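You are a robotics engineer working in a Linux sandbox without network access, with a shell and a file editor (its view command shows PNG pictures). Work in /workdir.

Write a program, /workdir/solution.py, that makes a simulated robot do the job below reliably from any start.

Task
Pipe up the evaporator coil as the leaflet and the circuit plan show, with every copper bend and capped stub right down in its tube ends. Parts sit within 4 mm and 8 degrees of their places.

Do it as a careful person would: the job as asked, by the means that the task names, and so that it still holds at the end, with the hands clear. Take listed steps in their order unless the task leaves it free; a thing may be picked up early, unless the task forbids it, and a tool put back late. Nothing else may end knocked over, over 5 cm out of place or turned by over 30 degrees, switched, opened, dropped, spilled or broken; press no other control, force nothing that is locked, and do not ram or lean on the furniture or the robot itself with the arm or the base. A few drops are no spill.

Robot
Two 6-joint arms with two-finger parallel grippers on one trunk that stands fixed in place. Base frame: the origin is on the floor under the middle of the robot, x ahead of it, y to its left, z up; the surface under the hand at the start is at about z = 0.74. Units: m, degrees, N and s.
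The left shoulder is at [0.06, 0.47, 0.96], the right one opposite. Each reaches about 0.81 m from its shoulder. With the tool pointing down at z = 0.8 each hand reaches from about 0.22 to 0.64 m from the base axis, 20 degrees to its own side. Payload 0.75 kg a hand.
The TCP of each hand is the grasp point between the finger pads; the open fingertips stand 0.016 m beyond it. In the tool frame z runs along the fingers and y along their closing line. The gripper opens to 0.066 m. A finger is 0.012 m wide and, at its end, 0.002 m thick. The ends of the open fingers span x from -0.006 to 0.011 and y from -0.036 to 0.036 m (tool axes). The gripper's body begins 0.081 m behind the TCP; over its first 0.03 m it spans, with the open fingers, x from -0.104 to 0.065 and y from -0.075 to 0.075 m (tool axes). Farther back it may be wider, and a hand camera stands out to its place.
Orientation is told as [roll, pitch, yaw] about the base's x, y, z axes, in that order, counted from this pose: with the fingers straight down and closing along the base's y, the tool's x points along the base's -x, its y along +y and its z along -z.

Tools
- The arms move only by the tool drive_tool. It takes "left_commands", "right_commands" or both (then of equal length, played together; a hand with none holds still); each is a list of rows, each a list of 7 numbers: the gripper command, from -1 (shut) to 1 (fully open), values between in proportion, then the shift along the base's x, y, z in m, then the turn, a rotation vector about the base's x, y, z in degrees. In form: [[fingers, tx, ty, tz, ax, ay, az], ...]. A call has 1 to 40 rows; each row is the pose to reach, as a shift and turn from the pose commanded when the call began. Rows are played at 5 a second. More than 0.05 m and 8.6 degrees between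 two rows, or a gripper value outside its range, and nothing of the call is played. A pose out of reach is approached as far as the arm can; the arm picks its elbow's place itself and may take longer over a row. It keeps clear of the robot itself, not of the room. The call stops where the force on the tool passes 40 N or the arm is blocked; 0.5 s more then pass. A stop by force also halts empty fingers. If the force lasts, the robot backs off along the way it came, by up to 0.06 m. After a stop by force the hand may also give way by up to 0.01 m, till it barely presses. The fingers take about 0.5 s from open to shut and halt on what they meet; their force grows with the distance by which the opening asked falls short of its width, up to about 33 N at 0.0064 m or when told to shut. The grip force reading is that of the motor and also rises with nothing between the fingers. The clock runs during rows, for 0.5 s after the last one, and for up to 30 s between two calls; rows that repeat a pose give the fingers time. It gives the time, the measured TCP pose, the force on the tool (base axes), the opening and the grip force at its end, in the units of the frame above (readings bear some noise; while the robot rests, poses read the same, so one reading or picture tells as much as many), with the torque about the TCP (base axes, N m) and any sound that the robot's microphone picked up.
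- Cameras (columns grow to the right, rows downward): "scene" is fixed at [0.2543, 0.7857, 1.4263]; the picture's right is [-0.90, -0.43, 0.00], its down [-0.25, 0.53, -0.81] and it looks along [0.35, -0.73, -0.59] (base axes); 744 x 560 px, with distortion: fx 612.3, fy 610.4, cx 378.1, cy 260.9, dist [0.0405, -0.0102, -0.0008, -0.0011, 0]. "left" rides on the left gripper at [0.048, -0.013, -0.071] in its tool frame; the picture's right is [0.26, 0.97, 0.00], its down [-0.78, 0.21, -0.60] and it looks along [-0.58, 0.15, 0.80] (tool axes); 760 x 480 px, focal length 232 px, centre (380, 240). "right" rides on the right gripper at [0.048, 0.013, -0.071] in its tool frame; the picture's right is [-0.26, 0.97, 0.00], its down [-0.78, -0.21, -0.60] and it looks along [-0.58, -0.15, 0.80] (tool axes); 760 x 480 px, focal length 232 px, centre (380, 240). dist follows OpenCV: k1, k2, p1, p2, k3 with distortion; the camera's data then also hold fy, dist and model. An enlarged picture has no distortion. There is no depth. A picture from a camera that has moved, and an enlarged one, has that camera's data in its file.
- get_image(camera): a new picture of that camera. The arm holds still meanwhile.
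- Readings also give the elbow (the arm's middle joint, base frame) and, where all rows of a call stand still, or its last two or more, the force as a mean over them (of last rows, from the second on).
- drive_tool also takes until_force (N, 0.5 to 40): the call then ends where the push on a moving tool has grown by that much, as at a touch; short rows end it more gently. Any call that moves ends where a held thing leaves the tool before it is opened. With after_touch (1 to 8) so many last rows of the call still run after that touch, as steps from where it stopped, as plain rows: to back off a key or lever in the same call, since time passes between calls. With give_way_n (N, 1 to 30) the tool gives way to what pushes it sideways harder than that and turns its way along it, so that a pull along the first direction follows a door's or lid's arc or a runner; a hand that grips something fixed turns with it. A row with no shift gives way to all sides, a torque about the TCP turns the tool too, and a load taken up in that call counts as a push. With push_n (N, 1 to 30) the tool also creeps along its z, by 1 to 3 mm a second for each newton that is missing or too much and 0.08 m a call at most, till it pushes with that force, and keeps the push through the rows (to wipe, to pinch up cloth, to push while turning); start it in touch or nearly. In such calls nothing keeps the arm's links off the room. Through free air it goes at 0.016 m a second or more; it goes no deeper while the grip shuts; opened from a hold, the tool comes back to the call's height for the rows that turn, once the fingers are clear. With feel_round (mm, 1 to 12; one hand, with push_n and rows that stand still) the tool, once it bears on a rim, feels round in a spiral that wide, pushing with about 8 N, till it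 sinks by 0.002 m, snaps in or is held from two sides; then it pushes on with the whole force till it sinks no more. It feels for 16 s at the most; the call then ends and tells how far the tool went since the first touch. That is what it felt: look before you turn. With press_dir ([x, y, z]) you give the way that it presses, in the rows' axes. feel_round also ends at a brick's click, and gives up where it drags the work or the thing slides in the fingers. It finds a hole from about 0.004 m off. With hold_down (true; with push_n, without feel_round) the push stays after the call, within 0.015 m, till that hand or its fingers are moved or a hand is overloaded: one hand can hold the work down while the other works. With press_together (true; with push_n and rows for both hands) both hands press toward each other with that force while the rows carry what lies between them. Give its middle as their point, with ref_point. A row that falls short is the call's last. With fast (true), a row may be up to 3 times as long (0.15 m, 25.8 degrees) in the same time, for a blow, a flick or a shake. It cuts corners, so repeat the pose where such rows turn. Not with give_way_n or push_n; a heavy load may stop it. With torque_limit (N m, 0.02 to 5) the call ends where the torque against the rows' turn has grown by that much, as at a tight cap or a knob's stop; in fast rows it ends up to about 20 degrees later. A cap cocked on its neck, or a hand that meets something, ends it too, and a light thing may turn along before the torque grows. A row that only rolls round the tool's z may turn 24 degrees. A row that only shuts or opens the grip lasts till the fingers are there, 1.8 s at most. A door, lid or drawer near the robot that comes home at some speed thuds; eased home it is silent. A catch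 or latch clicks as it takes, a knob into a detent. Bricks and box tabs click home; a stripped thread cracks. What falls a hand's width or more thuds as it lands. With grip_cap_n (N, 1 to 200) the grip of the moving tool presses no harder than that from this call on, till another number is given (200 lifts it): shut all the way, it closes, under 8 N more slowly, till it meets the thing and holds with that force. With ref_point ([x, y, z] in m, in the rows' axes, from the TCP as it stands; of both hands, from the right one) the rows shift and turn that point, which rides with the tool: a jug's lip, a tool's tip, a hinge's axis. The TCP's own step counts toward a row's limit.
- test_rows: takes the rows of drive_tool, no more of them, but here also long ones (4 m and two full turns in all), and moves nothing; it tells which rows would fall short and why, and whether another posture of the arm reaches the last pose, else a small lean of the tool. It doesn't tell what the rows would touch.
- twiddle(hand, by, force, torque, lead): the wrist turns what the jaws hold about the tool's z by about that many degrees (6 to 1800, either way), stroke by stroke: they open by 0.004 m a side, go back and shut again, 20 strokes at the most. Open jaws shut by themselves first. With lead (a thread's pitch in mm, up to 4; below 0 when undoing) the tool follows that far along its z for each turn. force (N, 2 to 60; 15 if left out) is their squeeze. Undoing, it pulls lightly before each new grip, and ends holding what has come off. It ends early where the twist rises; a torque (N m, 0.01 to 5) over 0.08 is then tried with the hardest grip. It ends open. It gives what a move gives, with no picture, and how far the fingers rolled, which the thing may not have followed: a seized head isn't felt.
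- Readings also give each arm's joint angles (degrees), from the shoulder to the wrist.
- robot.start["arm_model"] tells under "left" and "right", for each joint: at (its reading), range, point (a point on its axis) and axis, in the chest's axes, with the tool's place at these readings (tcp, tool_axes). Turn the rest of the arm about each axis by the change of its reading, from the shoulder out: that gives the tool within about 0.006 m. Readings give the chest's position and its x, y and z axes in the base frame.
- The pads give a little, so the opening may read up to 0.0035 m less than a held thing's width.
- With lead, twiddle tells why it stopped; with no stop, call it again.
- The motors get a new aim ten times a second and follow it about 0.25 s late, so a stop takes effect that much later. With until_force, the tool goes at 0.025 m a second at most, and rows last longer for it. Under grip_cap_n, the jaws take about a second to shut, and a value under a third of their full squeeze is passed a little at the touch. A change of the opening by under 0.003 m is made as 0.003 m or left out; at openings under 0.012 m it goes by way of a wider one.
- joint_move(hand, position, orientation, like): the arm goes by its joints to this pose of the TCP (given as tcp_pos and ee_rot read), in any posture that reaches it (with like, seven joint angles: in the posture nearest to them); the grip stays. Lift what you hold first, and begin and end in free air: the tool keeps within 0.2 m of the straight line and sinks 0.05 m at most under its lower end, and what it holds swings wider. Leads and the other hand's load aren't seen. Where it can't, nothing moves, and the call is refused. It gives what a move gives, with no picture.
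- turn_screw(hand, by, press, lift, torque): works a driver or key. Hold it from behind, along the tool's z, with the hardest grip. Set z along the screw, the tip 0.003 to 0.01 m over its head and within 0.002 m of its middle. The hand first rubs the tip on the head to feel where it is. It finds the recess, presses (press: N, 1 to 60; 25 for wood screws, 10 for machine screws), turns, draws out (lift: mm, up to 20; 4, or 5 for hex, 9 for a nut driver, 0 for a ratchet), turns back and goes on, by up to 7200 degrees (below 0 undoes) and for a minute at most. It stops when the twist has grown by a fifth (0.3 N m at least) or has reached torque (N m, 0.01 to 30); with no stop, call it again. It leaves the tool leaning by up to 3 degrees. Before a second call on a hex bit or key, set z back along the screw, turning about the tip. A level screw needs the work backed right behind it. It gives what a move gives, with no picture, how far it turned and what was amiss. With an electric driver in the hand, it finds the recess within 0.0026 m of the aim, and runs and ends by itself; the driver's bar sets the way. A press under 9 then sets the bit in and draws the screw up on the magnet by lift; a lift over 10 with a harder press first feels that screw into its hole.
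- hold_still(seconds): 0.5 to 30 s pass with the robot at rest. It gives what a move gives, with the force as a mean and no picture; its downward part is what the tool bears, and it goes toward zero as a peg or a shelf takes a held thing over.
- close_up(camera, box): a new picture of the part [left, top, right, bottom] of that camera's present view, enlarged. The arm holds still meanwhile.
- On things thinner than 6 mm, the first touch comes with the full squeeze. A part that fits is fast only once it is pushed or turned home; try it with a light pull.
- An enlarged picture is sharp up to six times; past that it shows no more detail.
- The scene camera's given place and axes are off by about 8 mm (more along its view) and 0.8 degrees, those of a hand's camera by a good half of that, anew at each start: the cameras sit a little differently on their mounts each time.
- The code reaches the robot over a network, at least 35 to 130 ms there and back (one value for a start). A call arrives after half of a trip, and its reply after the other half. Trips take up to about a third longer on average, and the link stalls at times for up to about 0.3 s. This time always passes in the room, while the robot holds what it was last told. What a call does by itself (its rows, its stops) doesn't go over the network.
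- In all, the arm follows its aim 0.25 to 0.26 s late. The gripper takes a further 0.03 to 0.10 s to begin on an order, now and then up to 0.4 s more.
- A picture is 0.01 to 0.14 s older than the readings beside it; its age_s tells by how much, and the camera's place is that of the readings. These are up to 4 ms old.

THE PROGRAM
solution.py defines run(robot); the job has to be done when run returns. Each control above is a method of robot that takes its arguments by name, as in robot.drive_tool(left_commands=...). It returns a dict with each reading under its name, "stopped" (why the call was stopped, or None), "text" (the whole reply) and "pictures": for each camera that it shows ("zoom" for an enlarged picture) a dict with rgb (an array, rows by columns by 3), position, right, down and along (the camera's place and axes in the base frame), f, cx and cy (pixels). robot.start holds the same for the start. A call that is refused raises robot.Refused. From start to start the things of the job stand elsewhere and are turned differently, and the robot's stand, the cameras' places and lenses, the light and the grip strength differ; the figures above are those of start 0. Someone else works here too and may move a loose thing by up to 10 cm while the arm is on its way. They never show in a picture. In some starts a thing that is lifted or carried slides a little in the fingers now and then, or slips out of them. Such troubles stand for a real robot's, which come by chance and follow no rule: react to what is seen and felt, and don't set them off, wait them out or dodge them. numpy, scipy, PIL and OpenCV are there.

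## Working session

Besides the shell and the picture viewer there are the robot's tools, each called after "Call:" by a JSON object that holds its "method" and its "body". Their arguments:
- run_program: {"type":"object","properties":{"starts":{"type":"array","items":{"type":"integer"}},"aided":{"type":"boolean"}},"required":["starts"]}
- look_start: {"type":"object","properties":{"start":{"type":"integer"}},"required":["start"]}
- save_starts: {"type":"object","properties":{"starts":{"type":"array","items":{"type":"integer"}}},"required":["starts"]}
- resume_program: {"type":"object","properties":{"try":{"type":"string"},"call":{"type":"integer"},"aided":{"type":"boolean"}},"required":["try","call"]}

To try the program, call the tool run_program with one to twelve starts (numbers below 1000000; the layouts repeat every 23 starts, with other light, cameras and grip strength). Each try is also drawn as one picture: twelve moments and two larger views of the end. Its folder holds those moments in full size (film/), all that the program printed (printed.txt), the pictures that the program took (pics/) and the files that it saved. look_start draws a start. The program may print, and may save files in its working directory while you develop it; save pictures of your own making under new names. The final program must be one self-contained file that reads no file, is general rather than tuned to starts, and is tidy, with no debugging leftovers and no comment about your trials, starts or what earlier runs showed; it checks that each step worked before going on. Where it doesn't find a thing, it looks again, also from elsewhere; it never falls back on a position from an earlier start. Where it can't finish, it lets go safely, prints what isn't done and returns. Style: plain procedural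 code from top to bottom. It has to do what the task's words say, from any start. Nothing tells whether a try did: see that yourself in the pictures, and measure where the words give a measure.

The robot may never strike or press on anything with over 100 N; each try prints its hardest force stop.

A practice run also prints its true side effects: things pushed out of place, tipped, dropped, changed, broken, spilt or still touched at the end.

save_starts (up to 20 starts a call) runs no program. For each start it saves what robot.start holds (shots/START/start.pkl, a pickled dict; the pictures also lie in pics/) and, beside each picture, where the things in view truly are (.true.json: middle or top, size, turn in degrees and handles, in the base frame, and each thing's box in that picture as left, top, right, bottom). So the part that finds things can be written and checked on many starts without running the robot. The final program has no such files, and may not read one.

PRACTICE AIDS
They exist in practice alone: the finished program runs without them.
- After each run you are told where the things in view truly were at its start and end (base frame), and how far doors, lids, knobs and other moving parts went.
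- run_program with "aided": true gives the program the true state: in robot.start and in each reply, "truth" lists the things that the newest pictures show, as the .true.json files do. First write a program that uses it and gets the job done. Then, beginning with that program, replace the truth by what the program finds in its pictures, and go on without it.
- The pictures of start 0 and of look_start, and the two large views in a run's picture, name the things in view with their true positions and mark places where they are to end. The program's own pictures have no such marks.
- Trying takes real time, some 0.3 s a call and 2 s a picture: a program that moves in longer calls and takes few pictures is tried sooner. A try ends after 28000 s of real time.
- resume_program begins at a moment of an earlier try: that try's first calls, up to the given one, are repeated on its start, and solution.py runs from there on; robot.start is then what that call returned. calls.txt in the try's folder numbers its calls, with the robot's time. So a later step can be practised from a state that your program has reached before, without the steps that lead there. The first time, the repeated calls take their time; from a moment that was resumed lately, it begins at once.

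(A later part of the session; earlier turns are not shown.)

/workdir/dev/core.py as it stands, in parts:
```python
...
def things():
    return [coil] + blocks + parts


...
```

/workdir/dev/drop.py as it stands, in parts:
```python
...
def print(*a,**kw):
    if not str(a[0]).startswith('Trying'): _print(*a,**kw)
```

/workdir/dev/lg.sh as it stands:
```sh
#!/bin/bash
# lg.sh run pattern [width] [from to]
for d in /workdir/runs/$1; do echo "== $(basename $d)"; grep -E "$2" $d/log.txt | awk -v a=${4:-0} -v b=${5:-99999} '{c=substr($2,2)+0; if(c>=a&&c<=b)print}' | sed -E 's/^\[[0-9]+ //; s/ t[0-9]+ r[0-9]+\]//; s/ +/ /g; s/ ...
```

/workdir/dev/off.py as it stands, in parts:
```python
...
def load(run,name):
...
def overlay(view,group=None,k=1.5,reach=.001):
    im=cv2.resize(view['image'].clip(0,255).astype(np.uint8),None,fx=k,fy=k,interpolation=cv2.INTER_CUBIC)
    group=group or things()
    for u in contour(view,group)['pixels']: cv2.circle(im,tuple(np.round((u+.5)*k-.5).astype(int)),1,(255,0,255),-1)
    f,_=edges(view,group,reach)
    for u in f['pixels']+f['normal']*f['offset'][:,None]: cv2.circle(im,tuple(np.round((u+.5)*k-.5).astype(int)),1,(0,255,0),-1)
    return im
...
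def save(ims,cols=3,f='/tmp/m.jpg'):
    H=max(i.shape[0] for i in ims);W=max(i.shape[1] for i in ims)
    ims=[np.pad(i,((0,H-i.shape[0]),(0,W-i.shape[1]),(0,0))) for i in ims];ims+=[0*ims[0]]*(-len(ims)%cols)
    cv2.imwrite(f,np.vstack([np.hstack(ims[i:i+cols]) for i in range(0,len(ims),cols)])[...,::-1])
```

```bash
cd /workdir && dev/lg.sh "014_start74" "PICK|HANDOVER|MEAS|SETBACK|press|fingers" 170 464 630
```

```text
== 014_start74
c464 HANDOVER left 21.6 [11 12 46] [0.11 -0.99 -0.02] [-0.38 -0.02 -0.92] -> [-34 -7 29] [0.75 0.59 -0.3] [0.59 -0.8 -0.12] at [276 2 981]
c464 PICK short [540 499 767] [(0 3) (1 3)] 26.3 left [24 7 21] [0.11 -0.78 -0.62] [0.99 0.14 -0]
c475 fingers left 0.0 F [-7.4 -0.7 5.1] open 0.011 29.5
c484 MEAS 193 0.95 off 2.0 z 37.7 tilt 0.1 grip [23.7 8.9 20.7] TRUE d [15 2 1] tilt 0 foot 0.891
c489 MEAS 168 0.94 off 2.0 z 19.1 tilt 0.3 grip [23.8 8.9 20.6] TRUE d [16 2 1] tilt 1 foot 0.872
c494 MEAS 152 0.97 off 1.2 z 17.9 tilt 0.2 grip [23.8 8.8 20.5] TRUE d [16 1 1] tilt 0 foot 0.871
c497 press left 6 err [0.7 0.8 8.5 -0.1 -0.3 0.1] F [-6.2 1.4 5.8] open 0.0112
c500 MEAS 100 0.95 off 0.2 z 8.6 tilt 1.5 grip [23.8 8.9 21.2] TRUE d [16 2 1] tilt 1 foot 0.862
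c501 press left 8 err [0.4 0.1 8 -0.4 0.3 -0] F [4.3 0.2 4.7] open 0.0112
c502 press left 12 err [0.5 0.1 7.7 -0.6 0 0.1] F [2.5 1.9 14.9] open 0.0112
c503 press left 16 err [0.4 0.1 7.7 -0.3 -0.1 0.3] F [-7.5 3.2 15.6] open 0.011
c504 press left 20 err [0.5 -0.1 7.7 -0.3 -0.1 0.1] F [-10.3 3.2 18.0] open 0.011
c505 press left 20 err [0.6 0 7.6 -0.2 -0.1 0] F [-2.6 3.1 19.7] open 0.011
c506 press left 0 err [-0.3 -0.1 0.3 -0.1 -0.1 0.1] F [1.4 0.6 0.3] open 0.0112
c509 MEAS 101 0.91 off 0.4 z 8.4 tilt 0.2 grip [23.7 8.8 20.7] TRUE d [15 2 1] tilt 1 foot 0.861
c510 press left 8 err [0.2 -0.3 8.3 -0.2 -0.1 0.1] F [-6.5 2.0 8.5] open 0.011
c511 press left 13 err [0.3 -0.3 8.2 -0.3 -0.1 0.2] F [-7.0 2.7 12.9] open 0.011
c512 press left 18 err [0.5 -0.4 8 -0.3 -0 0.1] F [-9.6 4.5 16.7] open 0.011
c513 press left 23 err [0.5 -0.3 8 -0.5 0 0.1] F [0.6 2.1 21.3] open 0.011
c514 press left 23 err [0.5 -0.3 7.9 -0.5 0 0.2] F [-7.3 3.6 21.1] open 0.011
c515 press left 0 err [-0.3 -0.1 0.3 -0 0.1 -0.1] F [-3.8 1.5 0.4] open 0.011
c518 MEAS 92 0.85 off 0.7 z 8.0 tilt 1.3 grip [23.6 8.8 21.3] TRUE d [16 2 1] tilt 0 foot 0.861
c519 press left 8 err [0.3 -0.5 7.6 -0.3 0.1 0.2] F [9.5 -2.4 4.1] open 0.0112
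c520 press left 14 err [0.4 -0.5 7.5 -0.5 -0 0.4] F [1.6 -0.1 14.9] open 0.0112
c521 press left 20 err [0.6 -0.6 7.3 -0.4 0.2 -0.1] F [-11.9 5.5 18.1] open 0.011
c522 press left 26 err [0.8 -0.5 7.1 -0.7 0.1 0.1] F [3.2 2.6 26.3] open 0.011
c523 press left 26 err [0.8 -0.5 7.1 -0.7 0.1 0.2] F [0.5 3.0 26.0] open 0.011
c524 press left 0 err [-0.4 -0.2 0.4 -0.1 -0 -0.1] F [-0.3 1.4 1.3] open 0.0112
c527 MEAS 93 0.85 off 0.7 z 8.1 tilt 0.9 grip [23.6 8.6 21] TRUE d [15 2 1] tilt 0 foot 0.861
c527 SETBACK in install the part doesn't go in
c536 MEAS 206 0.94 off 2.2 z 36.0 tilt 2.7 grip [23.9 8.7 20.7] TRUE d [15 2 0] tilt 3 foot 0.888
c541 MEAS 162 0.95 off 0.6 z 19.2 tilt 0.4 grip [23.8 8.8 20.6] TRUE d [15 3 1] tilt 1 foot 0.872
c544 press left 6 err [0.7 -0.1 9.2 -0.3 0 0.3] F [-2.6 1.4 8.2] open 0.0112
c547 MEAS 98 0.92 off 1.0 z 8.7 tilt 1.2 grip [23.8 9 20.9] TRUE d [15 2 1] tilt 1 foot 0.862
c548 press left 8 err [0.2 -0.5 8.1 -0.8 0.8 0.4] F [4.4 -0.8 10.5] open 0.0112
c549 press left 12 err [0.2 -0.7 8.2 -0.4 0.4 0.4] F [-4.1 2.9 14.5] open 0.0112
c550 press left 16 err [0.2 -0.7 8.2 -0.5 0.3 0.3] F [-1.4 1.1 17.0] open 0.0112
c551 press left 20 err [0.2 -0.6 8.1 -0.6 0.3 0.4] F [-4.1 1.6 21.5] open 0.0112
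c552 press left 20 err [0.2 -0.6 8.1 -0.7 0.4 0.2] F [-6.9 3.8 18.8] open 0.011
c553 press left 0 err [0.2 0 -0.1 -0.1 -0 0] F [0.3 0.0 0.3] open 0.011
c556 MEAS 91 0.86 off 1.2 z 8.5 tilt 1.6 grip [23.8 8.8 21] TRUE d [16 2 1] tilt 1 foot 0.861
c557 press left 8 err [0.4 -0.8 7.8 -0.4 0.5 0.1] F [9.3 -1.7 4.2] open 0.011
c558 press left 13 err [0.5 -0.7 7.6 -0.7 0.2 0.2] F [-0.1 1.1 14.4] open 0.011
c559 press left 18 err [0.5 -0.7 7.6 -0.6 0.2 0.3] F [-0.4 1.4 15.5] open 0.011
c560 press left 23 err [0.6 -0.6 7.5 -0.8 0.2 0.3] F [-0.9 1.6 21.1] open 0.011
c561 press left 23 err [0.6 -0.6 7.5 -0.7 0.3 0.3] F [-8.7 3.8 20.5] open 0.011
c562 press left 0 err [-0.1 -0.1 0.1 0.1 0.2 -0.2] F [-2.3 2.3 0.6] open 0.011
c565 MEAS 78 0.81 off 0.8 z 8.2 tilt 1.0 grip [23.6 8.8 21] TRUE d [16 2 1] tilt 0 foot 0.861
c566 press left 8 err [0 -0.4 8 -0.5 0 0.3] F [12.9 -3.8 2.1] open 0.0112
c567 press left 14 err [0.6 -0.8 7.7 -0.3 0.2 -0.2] F [-12.5 5.4 14.4] open 0.011
c568 press left 20 err [0.5 -0.7 7.6 -0.6 0.2 -0.2] F [2.5 1.0 20.0] open 0.011
c569 press left 26 err [0.6 -0.6 7.5 -0.7 0.3 0.1] F [-7.4 3.8 22.5] open 0.011
c570 press left 26 err [0.6 -0.6 7.5 -0.7 0.3 0.1] F [-8.2 3.5 23.3] open 0.011
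c571 press left 0 err [-0.4 -0.1 0.3 -0.1 0.1 -0.1] F [-6.9 2.9 -0.3] open 0.011
c574 MEAS 89 0.84 off 0.9 z 8.3 tilt 0.5 grip [23.5 8.7 20.6] TRUE d [15 2 1] tilt 1 foot 0.861
c574 SETBACK in install the part doesn't go in
c583 MEAS 169 0.90 off 0.9 z 36.6 tilt 0.5 grip [23.7 8.5 20.6] TRUE d [15 2 1] tilt 0 foot 0.889
c588 MEAS 103 0.84 off 0.5 z 18.0 tilt 0.5 grip [23.6 8.4 20.4] TRUE d [15 2 0] tilt 0 foot 0.871
c591 press left 6 err [0.7 0.7 9.1 -0.2 -0.1 0.2] F [-3.5 2.4 6.5] open 0.011
c594 MEAS 65 0.81 off 0.7 z 9.3 tilt 0.3 grip [23.7 8.4 20.3] TRUE d [16 2 0] tilt 0 foot 0.862
c595 press left 8 err [0.6 0.6 9.1 -0.2 0.1 0.3] F [1.0 1.3 10.1] open 0.011
c596 press left 12 err [0.7 0.6 9 -0.2 0 0.2] F [-7.6 4.5 13.9] open 0.011
c597 press left 16 err [0.8 0.6 9 -0.2 0.1 0.2] F [-2.1 3.4 16.0] open 0.011
c598 press left 20 err [0.9 0.6 8.9 -0.2 0.2 -0.2] F [-3.4 3.4 20.4] open 0.011
c599 press left 20 err [0.9 0.7 8.9 -0.5 0.1 -0.1] F [0.8 1.9 21.1] open 0.011
c600 press left 0 err [-0.2 -0 0.3 0 0.3 0.1] F [-0.5 0.5 1.3] open 0.011
c603 MEAS 64 0.81 off 0.6 z 9.4 tilt 0.8 grip [23.7 8.5 20.4] TRUE d [16 2 1] tilt 1 foot 0.862
c604 press left 8 err [1 0.5 8.9 -0.6 -0.1 0.3] F [7.9 -1.7 10.1] open 0.0112
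c605 press left 13 err [1 0.4 8.9 -0.4 0.1 0.3] F [-7.4 2.9 11.9] open 0.011
c606 press left 18 err [0.9 0.6 9 -0.4 -0.1 0.2] F [-6.1 2.2 18.1] open 0.011
c607 press left 23 err [1 0.6 9 -0.3 0 0.1] F [-6.5 3.7 20.4] open 0.011
c608 press left 23 err [1 0.5 9 -0.3 0 0.1] F [-5.6 3.2 21.7] open 0.011
c609 press left 0 err [-0.6 -0.3 0.3 -0.1 0.1 -0.1] F [3.6 -1.1 -2.4] open 0.011
c612 MEAS 50 0.76 off 0.4 z 9.2 tilt 0.8 grip [23.6 8.5 20.6] TRUE d [15 2 1] tilt 1 foot 0.862
c613 press left 8 err [0.5 -0.4 8.2 -0.5 0.2 0.1] F [7.5 -2.1 6.6] open 0.0112
c614 press left 14 err [0.6 -0.4 8.1 -0.4 0.2 0] F [-2.1 1.8 13.9] open 0.011
c615 press left 20 err [0.7 -0.5 8.1 -0.4 0.1 0.1] F [-6.0 4.0 18.5] open 0.011
c616 press left 26 err [0.7 -0.5 8 -0.3 0.1 -0] F [-1.8 3.9 23.3] open 0.011
c617 press left 26 err [0.7 -0.5 8 -0.3 0.1 -0] F [-4.1 2.8 22.8] open 0.011
c618 press left 0 err [-0.3 0.1 0.3 -0 0.1 -0.2] F [-1.7 -0.1 -1.5] open 0.011
c621 MEAS 53 0.77 off 0.6 z 8.4 tilt 0.3 grip [23.6 8.4 20.6] TRUE d [16 2 1] tilt 0 foot 0.861
c621 SETBACK in install the part doesn't go in
c630 MEAS 192 0.96 off 2.3 z 38.1 tilt 0.7 grip [23.7 8.5 20.7] TRUE d [16 2 1] tilt 1 foot 0.891
```

```bash
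cd /workdir && dev/lg.sh "014_start27" "PICK|HANDOVER|MEAS|SETBACK|press|fingers|move|travel|DROPPED" 170 124 200
```

```text
== 014_start27
c124 MEAS 198 0.97 off 0.4 z 0.3 tilt 0.4 grip [18.6 13.6 40.9] TRUE d [-13 -6 0] tilt 0 foot 0.853
c124 PICK short [467 -262 751] [(0 5) (0 6)] 2.0 right [-13 0 46] [0.79 -0.23 -0.58] [-0.1 -0.97 0.24]
c127 travel left [361 477 1096] q [0 -30 115 -0 70 1] err [0.4 0.4 -0.1 0 -0.1 -0.4]
c129 travel right [456 -306 820] q [1 28 123 85 52 20] err [0.3 -0.5 0.4 0 -0.2 -0.2]
c131 move right err [0.7 0.3 0.4 0.1 -0.2 0.3] F [-5.4 -1.4 4.1] open 0.0245
c133 move right err [0 0.5 0.1 0.4 0 -0.2] F [-6.2 -1.7 4.9] open 0.0245
c135 fingers right 0.0 F [-5.3 -2.0 5.4] open 0.0115 27.2
c137 DROPPED short [468 -263 750]
c138 move right err [-0 -0 -37.9 -0 0.1 -0.1] F [-0.8 -0.3 0.4] open 0.0116
c140 travel right [615 -58 937] q [28 46 56 50 46 94] err [-1 -0.9 8.7 -0.3 0.1 -0.1]
c142 travel left [487 -5 1009] q [-59 37 57 41 58 -67] err [-1.2 -0.4 0.5 0.1 0.1 0.1]
c145 MEAS 268 0.96 off 1.9 z 46.3 tilt 1.4 grip [-13.6 0.4 47.9] TRUE d [-12 -6 0] tilt 1 foot 0.898
c146 move right err [-0.7 1.2 8 0.1 -0.2 0.1] F [-16.7 -8.8 0.0] open 0.0115
c147 move right err [-0.2 1.4 6.1 0.1 0.1 0.4] F [0.4 1.5 3.9] open 0.0115
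c150 MEAS 245 0.96 off 1.8 z 23.7 tilt 0.3 grip [-13.6 0.4 47.8] TRUE d [-13 -6 1] tilt 0 foot 0.876
c151 move right err [0.3 0.3 2.8 -0 0.3 0.1] F [16.4 8.3 -3.3] open 0.0115
c152 move right err [-0.1 -0.1 3 0.3 0.1 -0] F [1.1 0.6 3.5] open 0.0115
c155 MEAS 226 0.96 off 0.3 z 21.4 tilt 0.2 grip [-13.5 0.4 47.7] TRUE d [-12 -7 0] tilt 0 foot 0.874
c156 move right err [0.5 0.3 2.6 0.1 -0 -0.1] F [1.4 1.9 3.2] open 0.0115
c157 move right err [0 -0.2 2 0.2 0 -0.1] F [2.2 2.5 2.5] open 0.0115
c158 press right 6 err [-0.4 -0.3 9.1 -0 0.1 -0.2] F [2.1 0.6 5.2] open 0.0115
c161 MEAS 163 0.96 off 0.5 z 8.6 tilt 0.4 grip [-13.5 0.3 47.5] TRUE d [-13 -6 1] tilt 0 foot 0.861
c162 press right 8 err [-0 -0.2 8.6 0.1 0.2 -0.1] F [-7.6 -4.2 7.7] open 0.0115
c163 press right 12 err [-1.4 0.1 2 -0.3 0.4 -0] F [1.9 1.4 7.9] open 0.0113
c164 press right 16 err [-0.8 -0.3 -2.2 0 0.6 -0.2] F [1.2 1.4 14.2] open 0.0112
c165 press right 20 err [-2.3 0.5 -9.2 0.1 1.5 -0.4] F [3.5 1.0 17.0] open 0.0085
c166 press right 0 err [-0.1 0.3 -0.3 0.2 0.6 -0.4] F [0.7 0.9 -2.5] open 0.0083
c169 MEAS 105 0.82 off 4.7 z -0.1 tilt 3.3 grip [-12.8 -2.1 38.5] TRUE d [-11 -6 2] tilt 6 foot 0.853
c169 SETBACK in install the part came out of its tube ends
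c170 move right err [-0.6 -2 -24.1 -1.2 1.7 -0.6] F [11.8 9.1 -19.7] open 0.0084
c172 travel left [361 477 1096] q [-0 -30 115 0 69 -0] err [0.1 -0.4 -0.1 0.1 -0.5 0]
c174 SETBACK in travel the right arm was stopped: stopped in row 7 (right hand): the force on the tool passed its limit at 43 N (the readings are from after the stop); th
c174 SETBACK in install the right arm was stopped: stopped in row 7 (right hand): the force on the tool passed its limit at 43 N (the readings are from after the stop); t
c175 move right err [-0.7 -0.3 -24.6 -0.7 0.8 -0.5] F [8.7 8.0 -18.7] open 0.0094
c176 travel right [616 -58 930] q [27 53 47 40 56 102] err [-6.2 -9.4 -27.9 -3.5 3.1 0.6]
c178 travel left [478 11 1020] q [-58 31 66 37 52 -70] err [0.8 -0.9 0.3 0.3 -0.5 0]
c181 MEAS 255 0.99 off 15.8 z 60.4 tilt 14.1 grip [-16.1 -0 43.6] TRUE d [-12 -7 -0] tilt 14 foot 0.905
c181 SETBACK in install the part has slid too far in the fingers
c181 HANDOVER right 6.3 [-16 -0 44] [0.59 -0.14 -0.79] [-0.07 -0.99 0.12] -> [24 0 32] [-0.7 -0.48 -0.53] [0.51 -0.86 0.1] at [396 -14 934]
c183 travel left [361 477 1096] q [-1 -30 115 1 69 -1] err [1.8 -2 1.1 0.2 -0.6 0.3]
c184 travel right [409 -46 965] q [34 24 92 74 61 76] err [3.5 6 32.4 2.8 -0.7 -1]
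c186 travel left [383 9 1042] q [-63 24 66 22 65 -15] err [0.5 -1.4 1.3 -0.4 0 -0.1]
c189 MEAS 133 0.98 off 223.5 z 114.8 tilt 30.3 grip [-16.1 -0 43.4] TRUE d [-12 -8 0] tilt 30 foot 0.951
c190 move left err [0.8 -0.1 0.3 -0.1 -0.2 0] F [-6.6 12.0 -3.2] open 0.0249
c193 MEAS 117 0.97 off 223.5 z 114.9 tilt 30.4 grip [-16.2 -0 43.5] TRUE d [-12 -8 0] tilt 30 foot 0.951
c194 move left err [0.7 -0.7 0.6 -0.2 -0.3 -0.2] F [-7.7 12.1 -2.8] open 0.0249
c197 MEAS 97 0.95 off 223.6 z 114.8 tilt 30.4 grip [-16.1 0.1 43.5] TRUE d [-13 -8 0] tilt 30 foot 0.951
c198 fingers left 0.0 F [-7.1 9.5 0.2] open 0.011 27.6
c199 fingers right 0.024399999999999998 F [-1.5 -0.6 -0.2] open 0.0242 0.2
c200 move right err [2.3 5.3 25.3 2.2 -1.1 -0.3] F [9.5 6.5 -2.3] open 0.0242
```

```bash
cd /workdir && cat dev/off.py dev/show.py; dev/lg.sh "014_start23" "PICK|SIGHT|SETBACK in install|fallen|block -?1|FOUND|DROPPED" 330 60 400 | grep -v "^c[0-9]* *match"; ls runs/014_start23 | grep -E "fallen|findblock" | head -40 | tr '\n' ' '
```

```text
"""offline helpers: load(run, name) restores a snapshot's state and views"""
import sys,pickle,glob,json,os
sys.path.insert(0,'/workdir/dev')
import core
from core import *
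np.set_printoptions(precision=2,suppress=True,linewidth=200)
MM=np.r_[[1e3]*3,[57.3]*3]
def load(run,name):
    run=run if run[0]=='/' else glob.glob(f'/workdir/runs/{run}')[0];s=pickle.load(open(sorted(glob.glob(f'{run}/s{name}*.pkl'))[-1],'rb'))
    coil.update(s['coil']);blocks[:]=s['blocks'];parts[:]=s['parts'];arms.clear();arms.update(s['arms'])
    for c,(g,T) in s['gains'].items(): cameras[c]=dict(gain=g,T=T)
    views=[]
    for v in s['views']:
        p=dict(v['pic'],rgb=cv2.imread(f"{run}/{v['file']}")[...,::-1]);w=dict(view_of(p,cameras[v['camera']]['gain'],v['T']),**v)
        w['arms']=arm_depths(dict(w,T=v['poses'][v['camera']]@mount(v['camera']) if v['camera'] in arms else v['T']),w['image'].shape[:2],v['poses']);views.append(w)
    return views,s
def overlay(view,group=None,k=1.5,reach=.001):
    im=cv2.resize(view['image'].clip(0,255).astype(np.uint8),None,fx=k,fy=k,interpolation=cv2.INTER_CUBIC)
    group=group or things()
    for u in contour(view,group)['pixels']: cv2.circle(im,tuple(np.round((u+.5)*k-.5).astype(int)),1,(255,0,255),-1)
    f,_=edges(view,group,reach)
    for u in f['pixels']+f['normal']*f['offset'][:,None]: cv2.circle(im,tuple(np.round((u+.5)*k-.5).astype(int)),1,(0,255,0),-1)
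    return im
def crop(view,group,im,k=1.5,pad=30):
    u=(np.vstack([project(view,apply(t['T'],beads(t['kind'])))[0] for t in group])+.5)*k
    a=np.maximum(u.min(0)-pad*k-20,0).astype(int);b=(u.max(0)+pad*k+20).astype(int);return im[a[1]:b[1],a[0]:b[0]]
def save(ims,cols=3,f='/tmp/m.jpg'):
    H=max(i.shape[0] for i in ims);W=max(i.shape[1] for i in ims)
    ims=[np.pad(i,((0,H-i.shape[0]),(0,W-i.shape[1]),(0,0))) for i in ims];ims+=[0*ims[0]]*(-len(ims)%cols)
    cv2.imwrite(f,np.vstack([np.hstack(ims[i:i+cols]) for i in range(0,len(ims),cols)])[...,::-1])
"""show.py cols RUN:CALL ... : overlays of the fitted part in the views of those snapshots"""
import sys;sys.path.insert(0,'/workdir/dev')
from off import *
def tile(v,group,S=400):
    u=np.vstack([project(v,apply(t['T'],beads(t['kind'])))[0] for t in group if t['kind']!='block']);d=project(v,middle(group[-1]))[1]
    c=(u.min(0)+u.max(0))/2;h=(u.max(0)-u.min(0)).max()/2+.02*v['f']/d;k=S/2/h
    im=cv2.warpAffine(v['image'].clip(0,255).astype(np.uint8),np.array([[k,0,S/2-k*c[0]],[0,k,S/2-k*c[1]]]),(S,S),flags=cv2.INTER_CUBIC)
    P=lambda u:tuple(np.round((u-c)*k+S/2).astype(int))
    for u in contour(v,group)['pixels']: cv2.circle(im,P(u),2,(255,0,255),-1)
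    f,_=edges(v,group,.001)
    for u in f['pixels']+f['normal']*f['offset'][:,None]: cv2.circle(im,P(u),1,(0,255,0),-1)
    return im
if __name__=='__main__':
    ims=[]
    for a in sys.argv[2:]:
        r,c=a.split(':');views,s=load(r,'%04d'%int(c))
        for v in views: im=tile(v,s['group']);cv2.putText(im,a+' '+v['camera'],(3,14),0,.5,(255,255,0),1);ims.append(im)
    save(ims,int(sys.argv[1]))
== 014_start23
c61 SIGHT 52 0.91 [476.2 270.9 749.7] tilt 1.6 TRUE d [6 2 -1] tilt 0 foot 0.748
c66 DROPPED short [560 137 932]
c67 SETBACK in install a part slipped out of the fingers
c76 block 1 ['short']
c76 fallen short ['short']
c86 block -1 ['short']
c86 fallen short []
c86 FOUND 14 missing [] [('red' [357.0 349.0 740.0] 0) ('red' [320.0 127.0 740.0] 0) ('blue' [334.0 -188.0 740.0] 0) ('long' [663.0 -356.0 749.0] 0) ('long' [613.0 -357.0 750.0] 0) ('short' [563.0 -357.0 750.0] 0) ('short' [513.0 -357.0 750.0] 0) ('short' [463.0 -358.0 750.0] 0) ('blue' [484.0 -452.0 740.0] 0) ('short' [676.0 29
c86 PICK short [594 282 768] [(0 1) (0 2)] 21.0 left [-27 10 5] [0.15 -0.93 0.34] [-0.99 -0.16 0]
c92 SIGHT 157 0.85 [593.6 281.3 766.2] tilt 89.4 TRUE d [7 1 -1] tilt 90 foot 0.76
c95 SIGHT 165 0.90 [593.7 281.4 766.1] tilt 89.5 TRUE d [7 1 -0] tilt 90 foot 0.76
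c98 SIGHT 166 0.92 [593.6 281.3 765.8] tilt 89.3 TRUE d [7 1 -0] tilt 90 foot 0.76
c112 SIGHT 172 0.66 [287.9 -24.2 946.1] tilt 104.8 TRUE d [2 4 -1] tilt 105 foot 0.9
c116 SIGHT 168 0.65 [287.8 -24.4 945.9] tilt 104.7 TRUE d [2 5 -1] tilt 105 foot 0.9
c120 SIGHT 144 0.65 [288.2 -24.3 945.2] tilt 104.6 TRUE d [1 4 -0] tilt 105 foot 0.899
c158 PICK short [580 273 751] [(0 5) (0 6)] 9.6 left [-24 0 39] [0.38 -0.03 -0.92] [-0.03 -1 0.02]
c164 SETBACK in install a part isn't where it was
c172 block 1 ['short']
c172 fallen short ['short']
c178 block 1 ['short']
c184 block -1 ['short']
c195 block 1 ['short']
c195 fallen short ['short']
c206 block -1 ['short']
c206 fallen short ['short']
c216 block 1 ['short']
c216 fallen short ['short']
c227 block -1 ['short']
c227 fallen short ['short']
c227 FOUND 13 missing ['short'] [('red' [357.0 349.0 740.0] 0) ('red' [320.0 127.0 740.0] 0) ('blue' [334.0 -188.0 740.0] 0) ('blue' [484.0 -452.0 740.0] 0) ('short' [521.0 282.0 751.0] 16) ('short' [667.0 260.0 750.0] 0) ('short' [617.0 268.0 750.0] 0) ('long' [664.0 -356.0 748.0] 0) ('long' [614.0 -356.0 748.0] 0) ('short' [56
c227 PICK short [521 282 751] [(0 5) (0 6)] 9.9 left [21 -0 43] [-0.18 0.08 -0.98] [0.06 1 0.06]
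c233 SIGHT 128 0.95 [520.4 281.5 750.1] tilt 15.7 TRUE d [7 1 0] tilt 14 foot 0.748
c236 SIGHT 129 0.95 [520.3 281.1 749.7] tilt 15.4 TRUE d [7 2 1] tilt 14 foot 0.748
c239 SIGHT 119 0.95 [520.5 281.3 749.6] tilt 15.5 TRUE d [7 2 1] tilt 14 foot 0.748
c243 DROPPED short [425 206 844]
c244 SETBACK in install a part slipped out of the fingers
c253 block 1 ['short']
c253 fallen short ['short']
c263 block -1 ['short']
c263 fallen short ['short']
c269 block 1 ['short']
c274 block -1 ['short']
c286 block 1 ['short']
c286 fallen short ['short']
c298 block -1 ['short']
c298 fallen short ['short']
c309 block 1 ['short']
c309 fallen short ['short']
c321 block -1 ['short']
c321 fallen short ['short']
c321 FOUND 13 missing ['short'] [('red' [357.0 349.0 740.0] 0) ('red' [320.0 127.0 740.0] 0) ('blue' [334.0 -188.0 740.0] 0) ('blue' [484.0 -452.0 740.0] 0) ('short' [455.0 -71.0 748.0] 89) ('short' [668.0 261.0 749.0] 0) ('short' [618.0 269.0 749.0] 0) ('long' [663.0 -357.0 748.0] 0) ('long' [613.0 -357.0 748.0] 0) ('short' [56
c321 PICK short [455 -71 748] [(0 5) (0 6)] 14.9 right [-13 8 48] [-0.26 -0.86 -0.44] [0.7 0.15 -0.7]
c325 SIGHT 209 0.99 [455.1 -73.7 746.4] tilt 89.0 TRUE d [3 3 -1] tilt 90 foot 0.74
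c328 SIGHT 195 0.99 [455 -74 746.7] tilt 89.8 TRUE d [3 3 -1] tilt 90 foot 0.74
c331 SIGHT 160 0.99 [455 -74.1 746.7] tilt 90.0 TRUE d [3 3 -1] tilt 90 foot 0.74
c370 PICK short [649 272 749] [(2 1) (2 2)] 0.7 left [3 0 50] [-0.22 -0.35 -0.91] [-0 0.93 -0.36]
c375 SETBACK in install a part isn't where it was
c384 block 1 ['short']
c384 fallen short ['short']
c390 block 1 []
c390 FOUND 14 missing [] [('red' [357.0 349.0 740.0] 0) ('red' [320.0 127.0 740.0] 0) ('blue' [334.0 -188.0 740.0] 0) ('blue' [484.0 -452.0 740.0] 0) ('long' [663.0 -357.0 748.0] 0) ('long' [613.0 -357.0 748.0] 0) ('short' [563.0 -358.0 749.0] 0) ('short' [513.0 -358.0 749.0] 0) ('short' [463.0 -358.0 749.0] 0) ('short' [668.0 2
c390 PICK short [668 258 749] [(2 1) (2 2)] 1.4 left [3 -1 51] [0.16 0.4 -0.9] [0 0.91 0.41]
c394 SIGHT 58 0.76 [667 259.1 749.8] tilt 4.2 TRUE d [7 -2 -1] tilt 0 foot 0.748
c397 SIGHT 51 0.69 [666.7 259.1 749.5] tilt 4.0 TRUE d [7 -2 -1] tilt 0 foot 0.748
c400 SIGHT 39 0.81 [666.5 258.1 749] tilt 4.3 TRUE d [7 -1 -1] tilt 0 foot 0.748
s0047_findblock.pkl s0053_findblock.pkl s0076_fallen.pkl s0076_findblock.pkl s0086_fallen.pkl s0086_findblock.pkl s0172_fallen.pkl s0172_findblock.pkl s0178_findblock.pkl s0184_findblock.pkl s0195_fallen.pkl s0195_findblock.pkl s0206_fallen.pkl s0206_findblock.pkl s0216_fallen.pkl s0216_findblock.pkl s0227_fallen.pkl s0227_findblock.pkl s0253_fallen.pkl s0253_findblock.pkl s0263_fallen.pkl s0263_findblock.pkl s0269_findblock.pkl s0274_findblock.pkl s0286_fallen.pkl s0286_findblock.pkl s0298_fallen.pkl s0298_findblock.pkl s0309_fallen.pkl s0309_findblock.pkl s0321_fallen.pkl s0321_findblock.pkl s0384_fallen.pkl s0384_findblock.pkl s0390_findblock.pkl s0445_findblock.pkl s0466_fallen.pkl s0466_findblock.pkl s0526_fallen.pkl s0526_findblock.pkl 
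```

```bash
cd /workdir && cat > dev/v.py <<'E'
"""v.py RUN:NAME... all views of those snapshots with overlays of all things"""
import sys;sys.path.insert(0,'/workdir/dev')
from off import *
ims=[]
for a in sys.argv[1:]:
    r,c=a.split(':');views,s=load(r,c)
    for v in views: im=overlay(v,[t for t in things() if t is not coil],k=1)[40:440,80:680].copy();cv2.putText(im,a+' '+v['camera'],(3,14),0,.5,(255,255,0),1);ims.append(im)
    print(a,[(t['name'][:5],(np.array(t['centre'])*1e3).round().astype(int).tolist(),t['tilt']) for t in s['truth'] or [] if t['centre'][2]<.87 or t['tilt']>10])
save(ims,3)
E
python3 dev/v.py 014_start23:0172_fallen 014_start23:0195_fallen
```

```text
014_start23:0172_fallen [('short', [521, 287, 777], 14), ('short', [203, 110, 746], 90), ('short', [629, 267, 777], 14), ('short', [674, 259, 776], 0), ('red i', [364, 354, 771], 0), ('red i', [324, 131, 771], 0), ('short', [462, -356, 776], 0), ('short', [512, -356, 776], 0), ('short', [562, -356, 776], 0), ('long ', [612, -356, 782], 0), ('long ', [662, -357, 782], 0), ('blue ', [333, -183, 771], 0), ('blue ', [481, -450, 771], 0), ('drill', [550, 281, 750], 0)]
014_start23:0195_fallen [('short', [521, 287, 777], 14), ('short', [203, 110, 746], 90), ('short', [629, 267, 777], 14), ('short', [674, 259, 776], 0), ('red i', [364, 354, 771], 0), ('red i', [324, 131, 771], 0), ('short', [462, -356, 776], 0), ('short', [512, -356, 776], 0), ('short', [562, -356, 776], 0), ('long ', [612, -356, 782], 0), ('long ', [662, -357, 782], 0), ('blue ', [333, -183, 771], 0), ('blue ', [481, -450, 771], 0), ('drill', [550, 281, 750], 0), ('drill', [537, -356, 750], 0)]
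```

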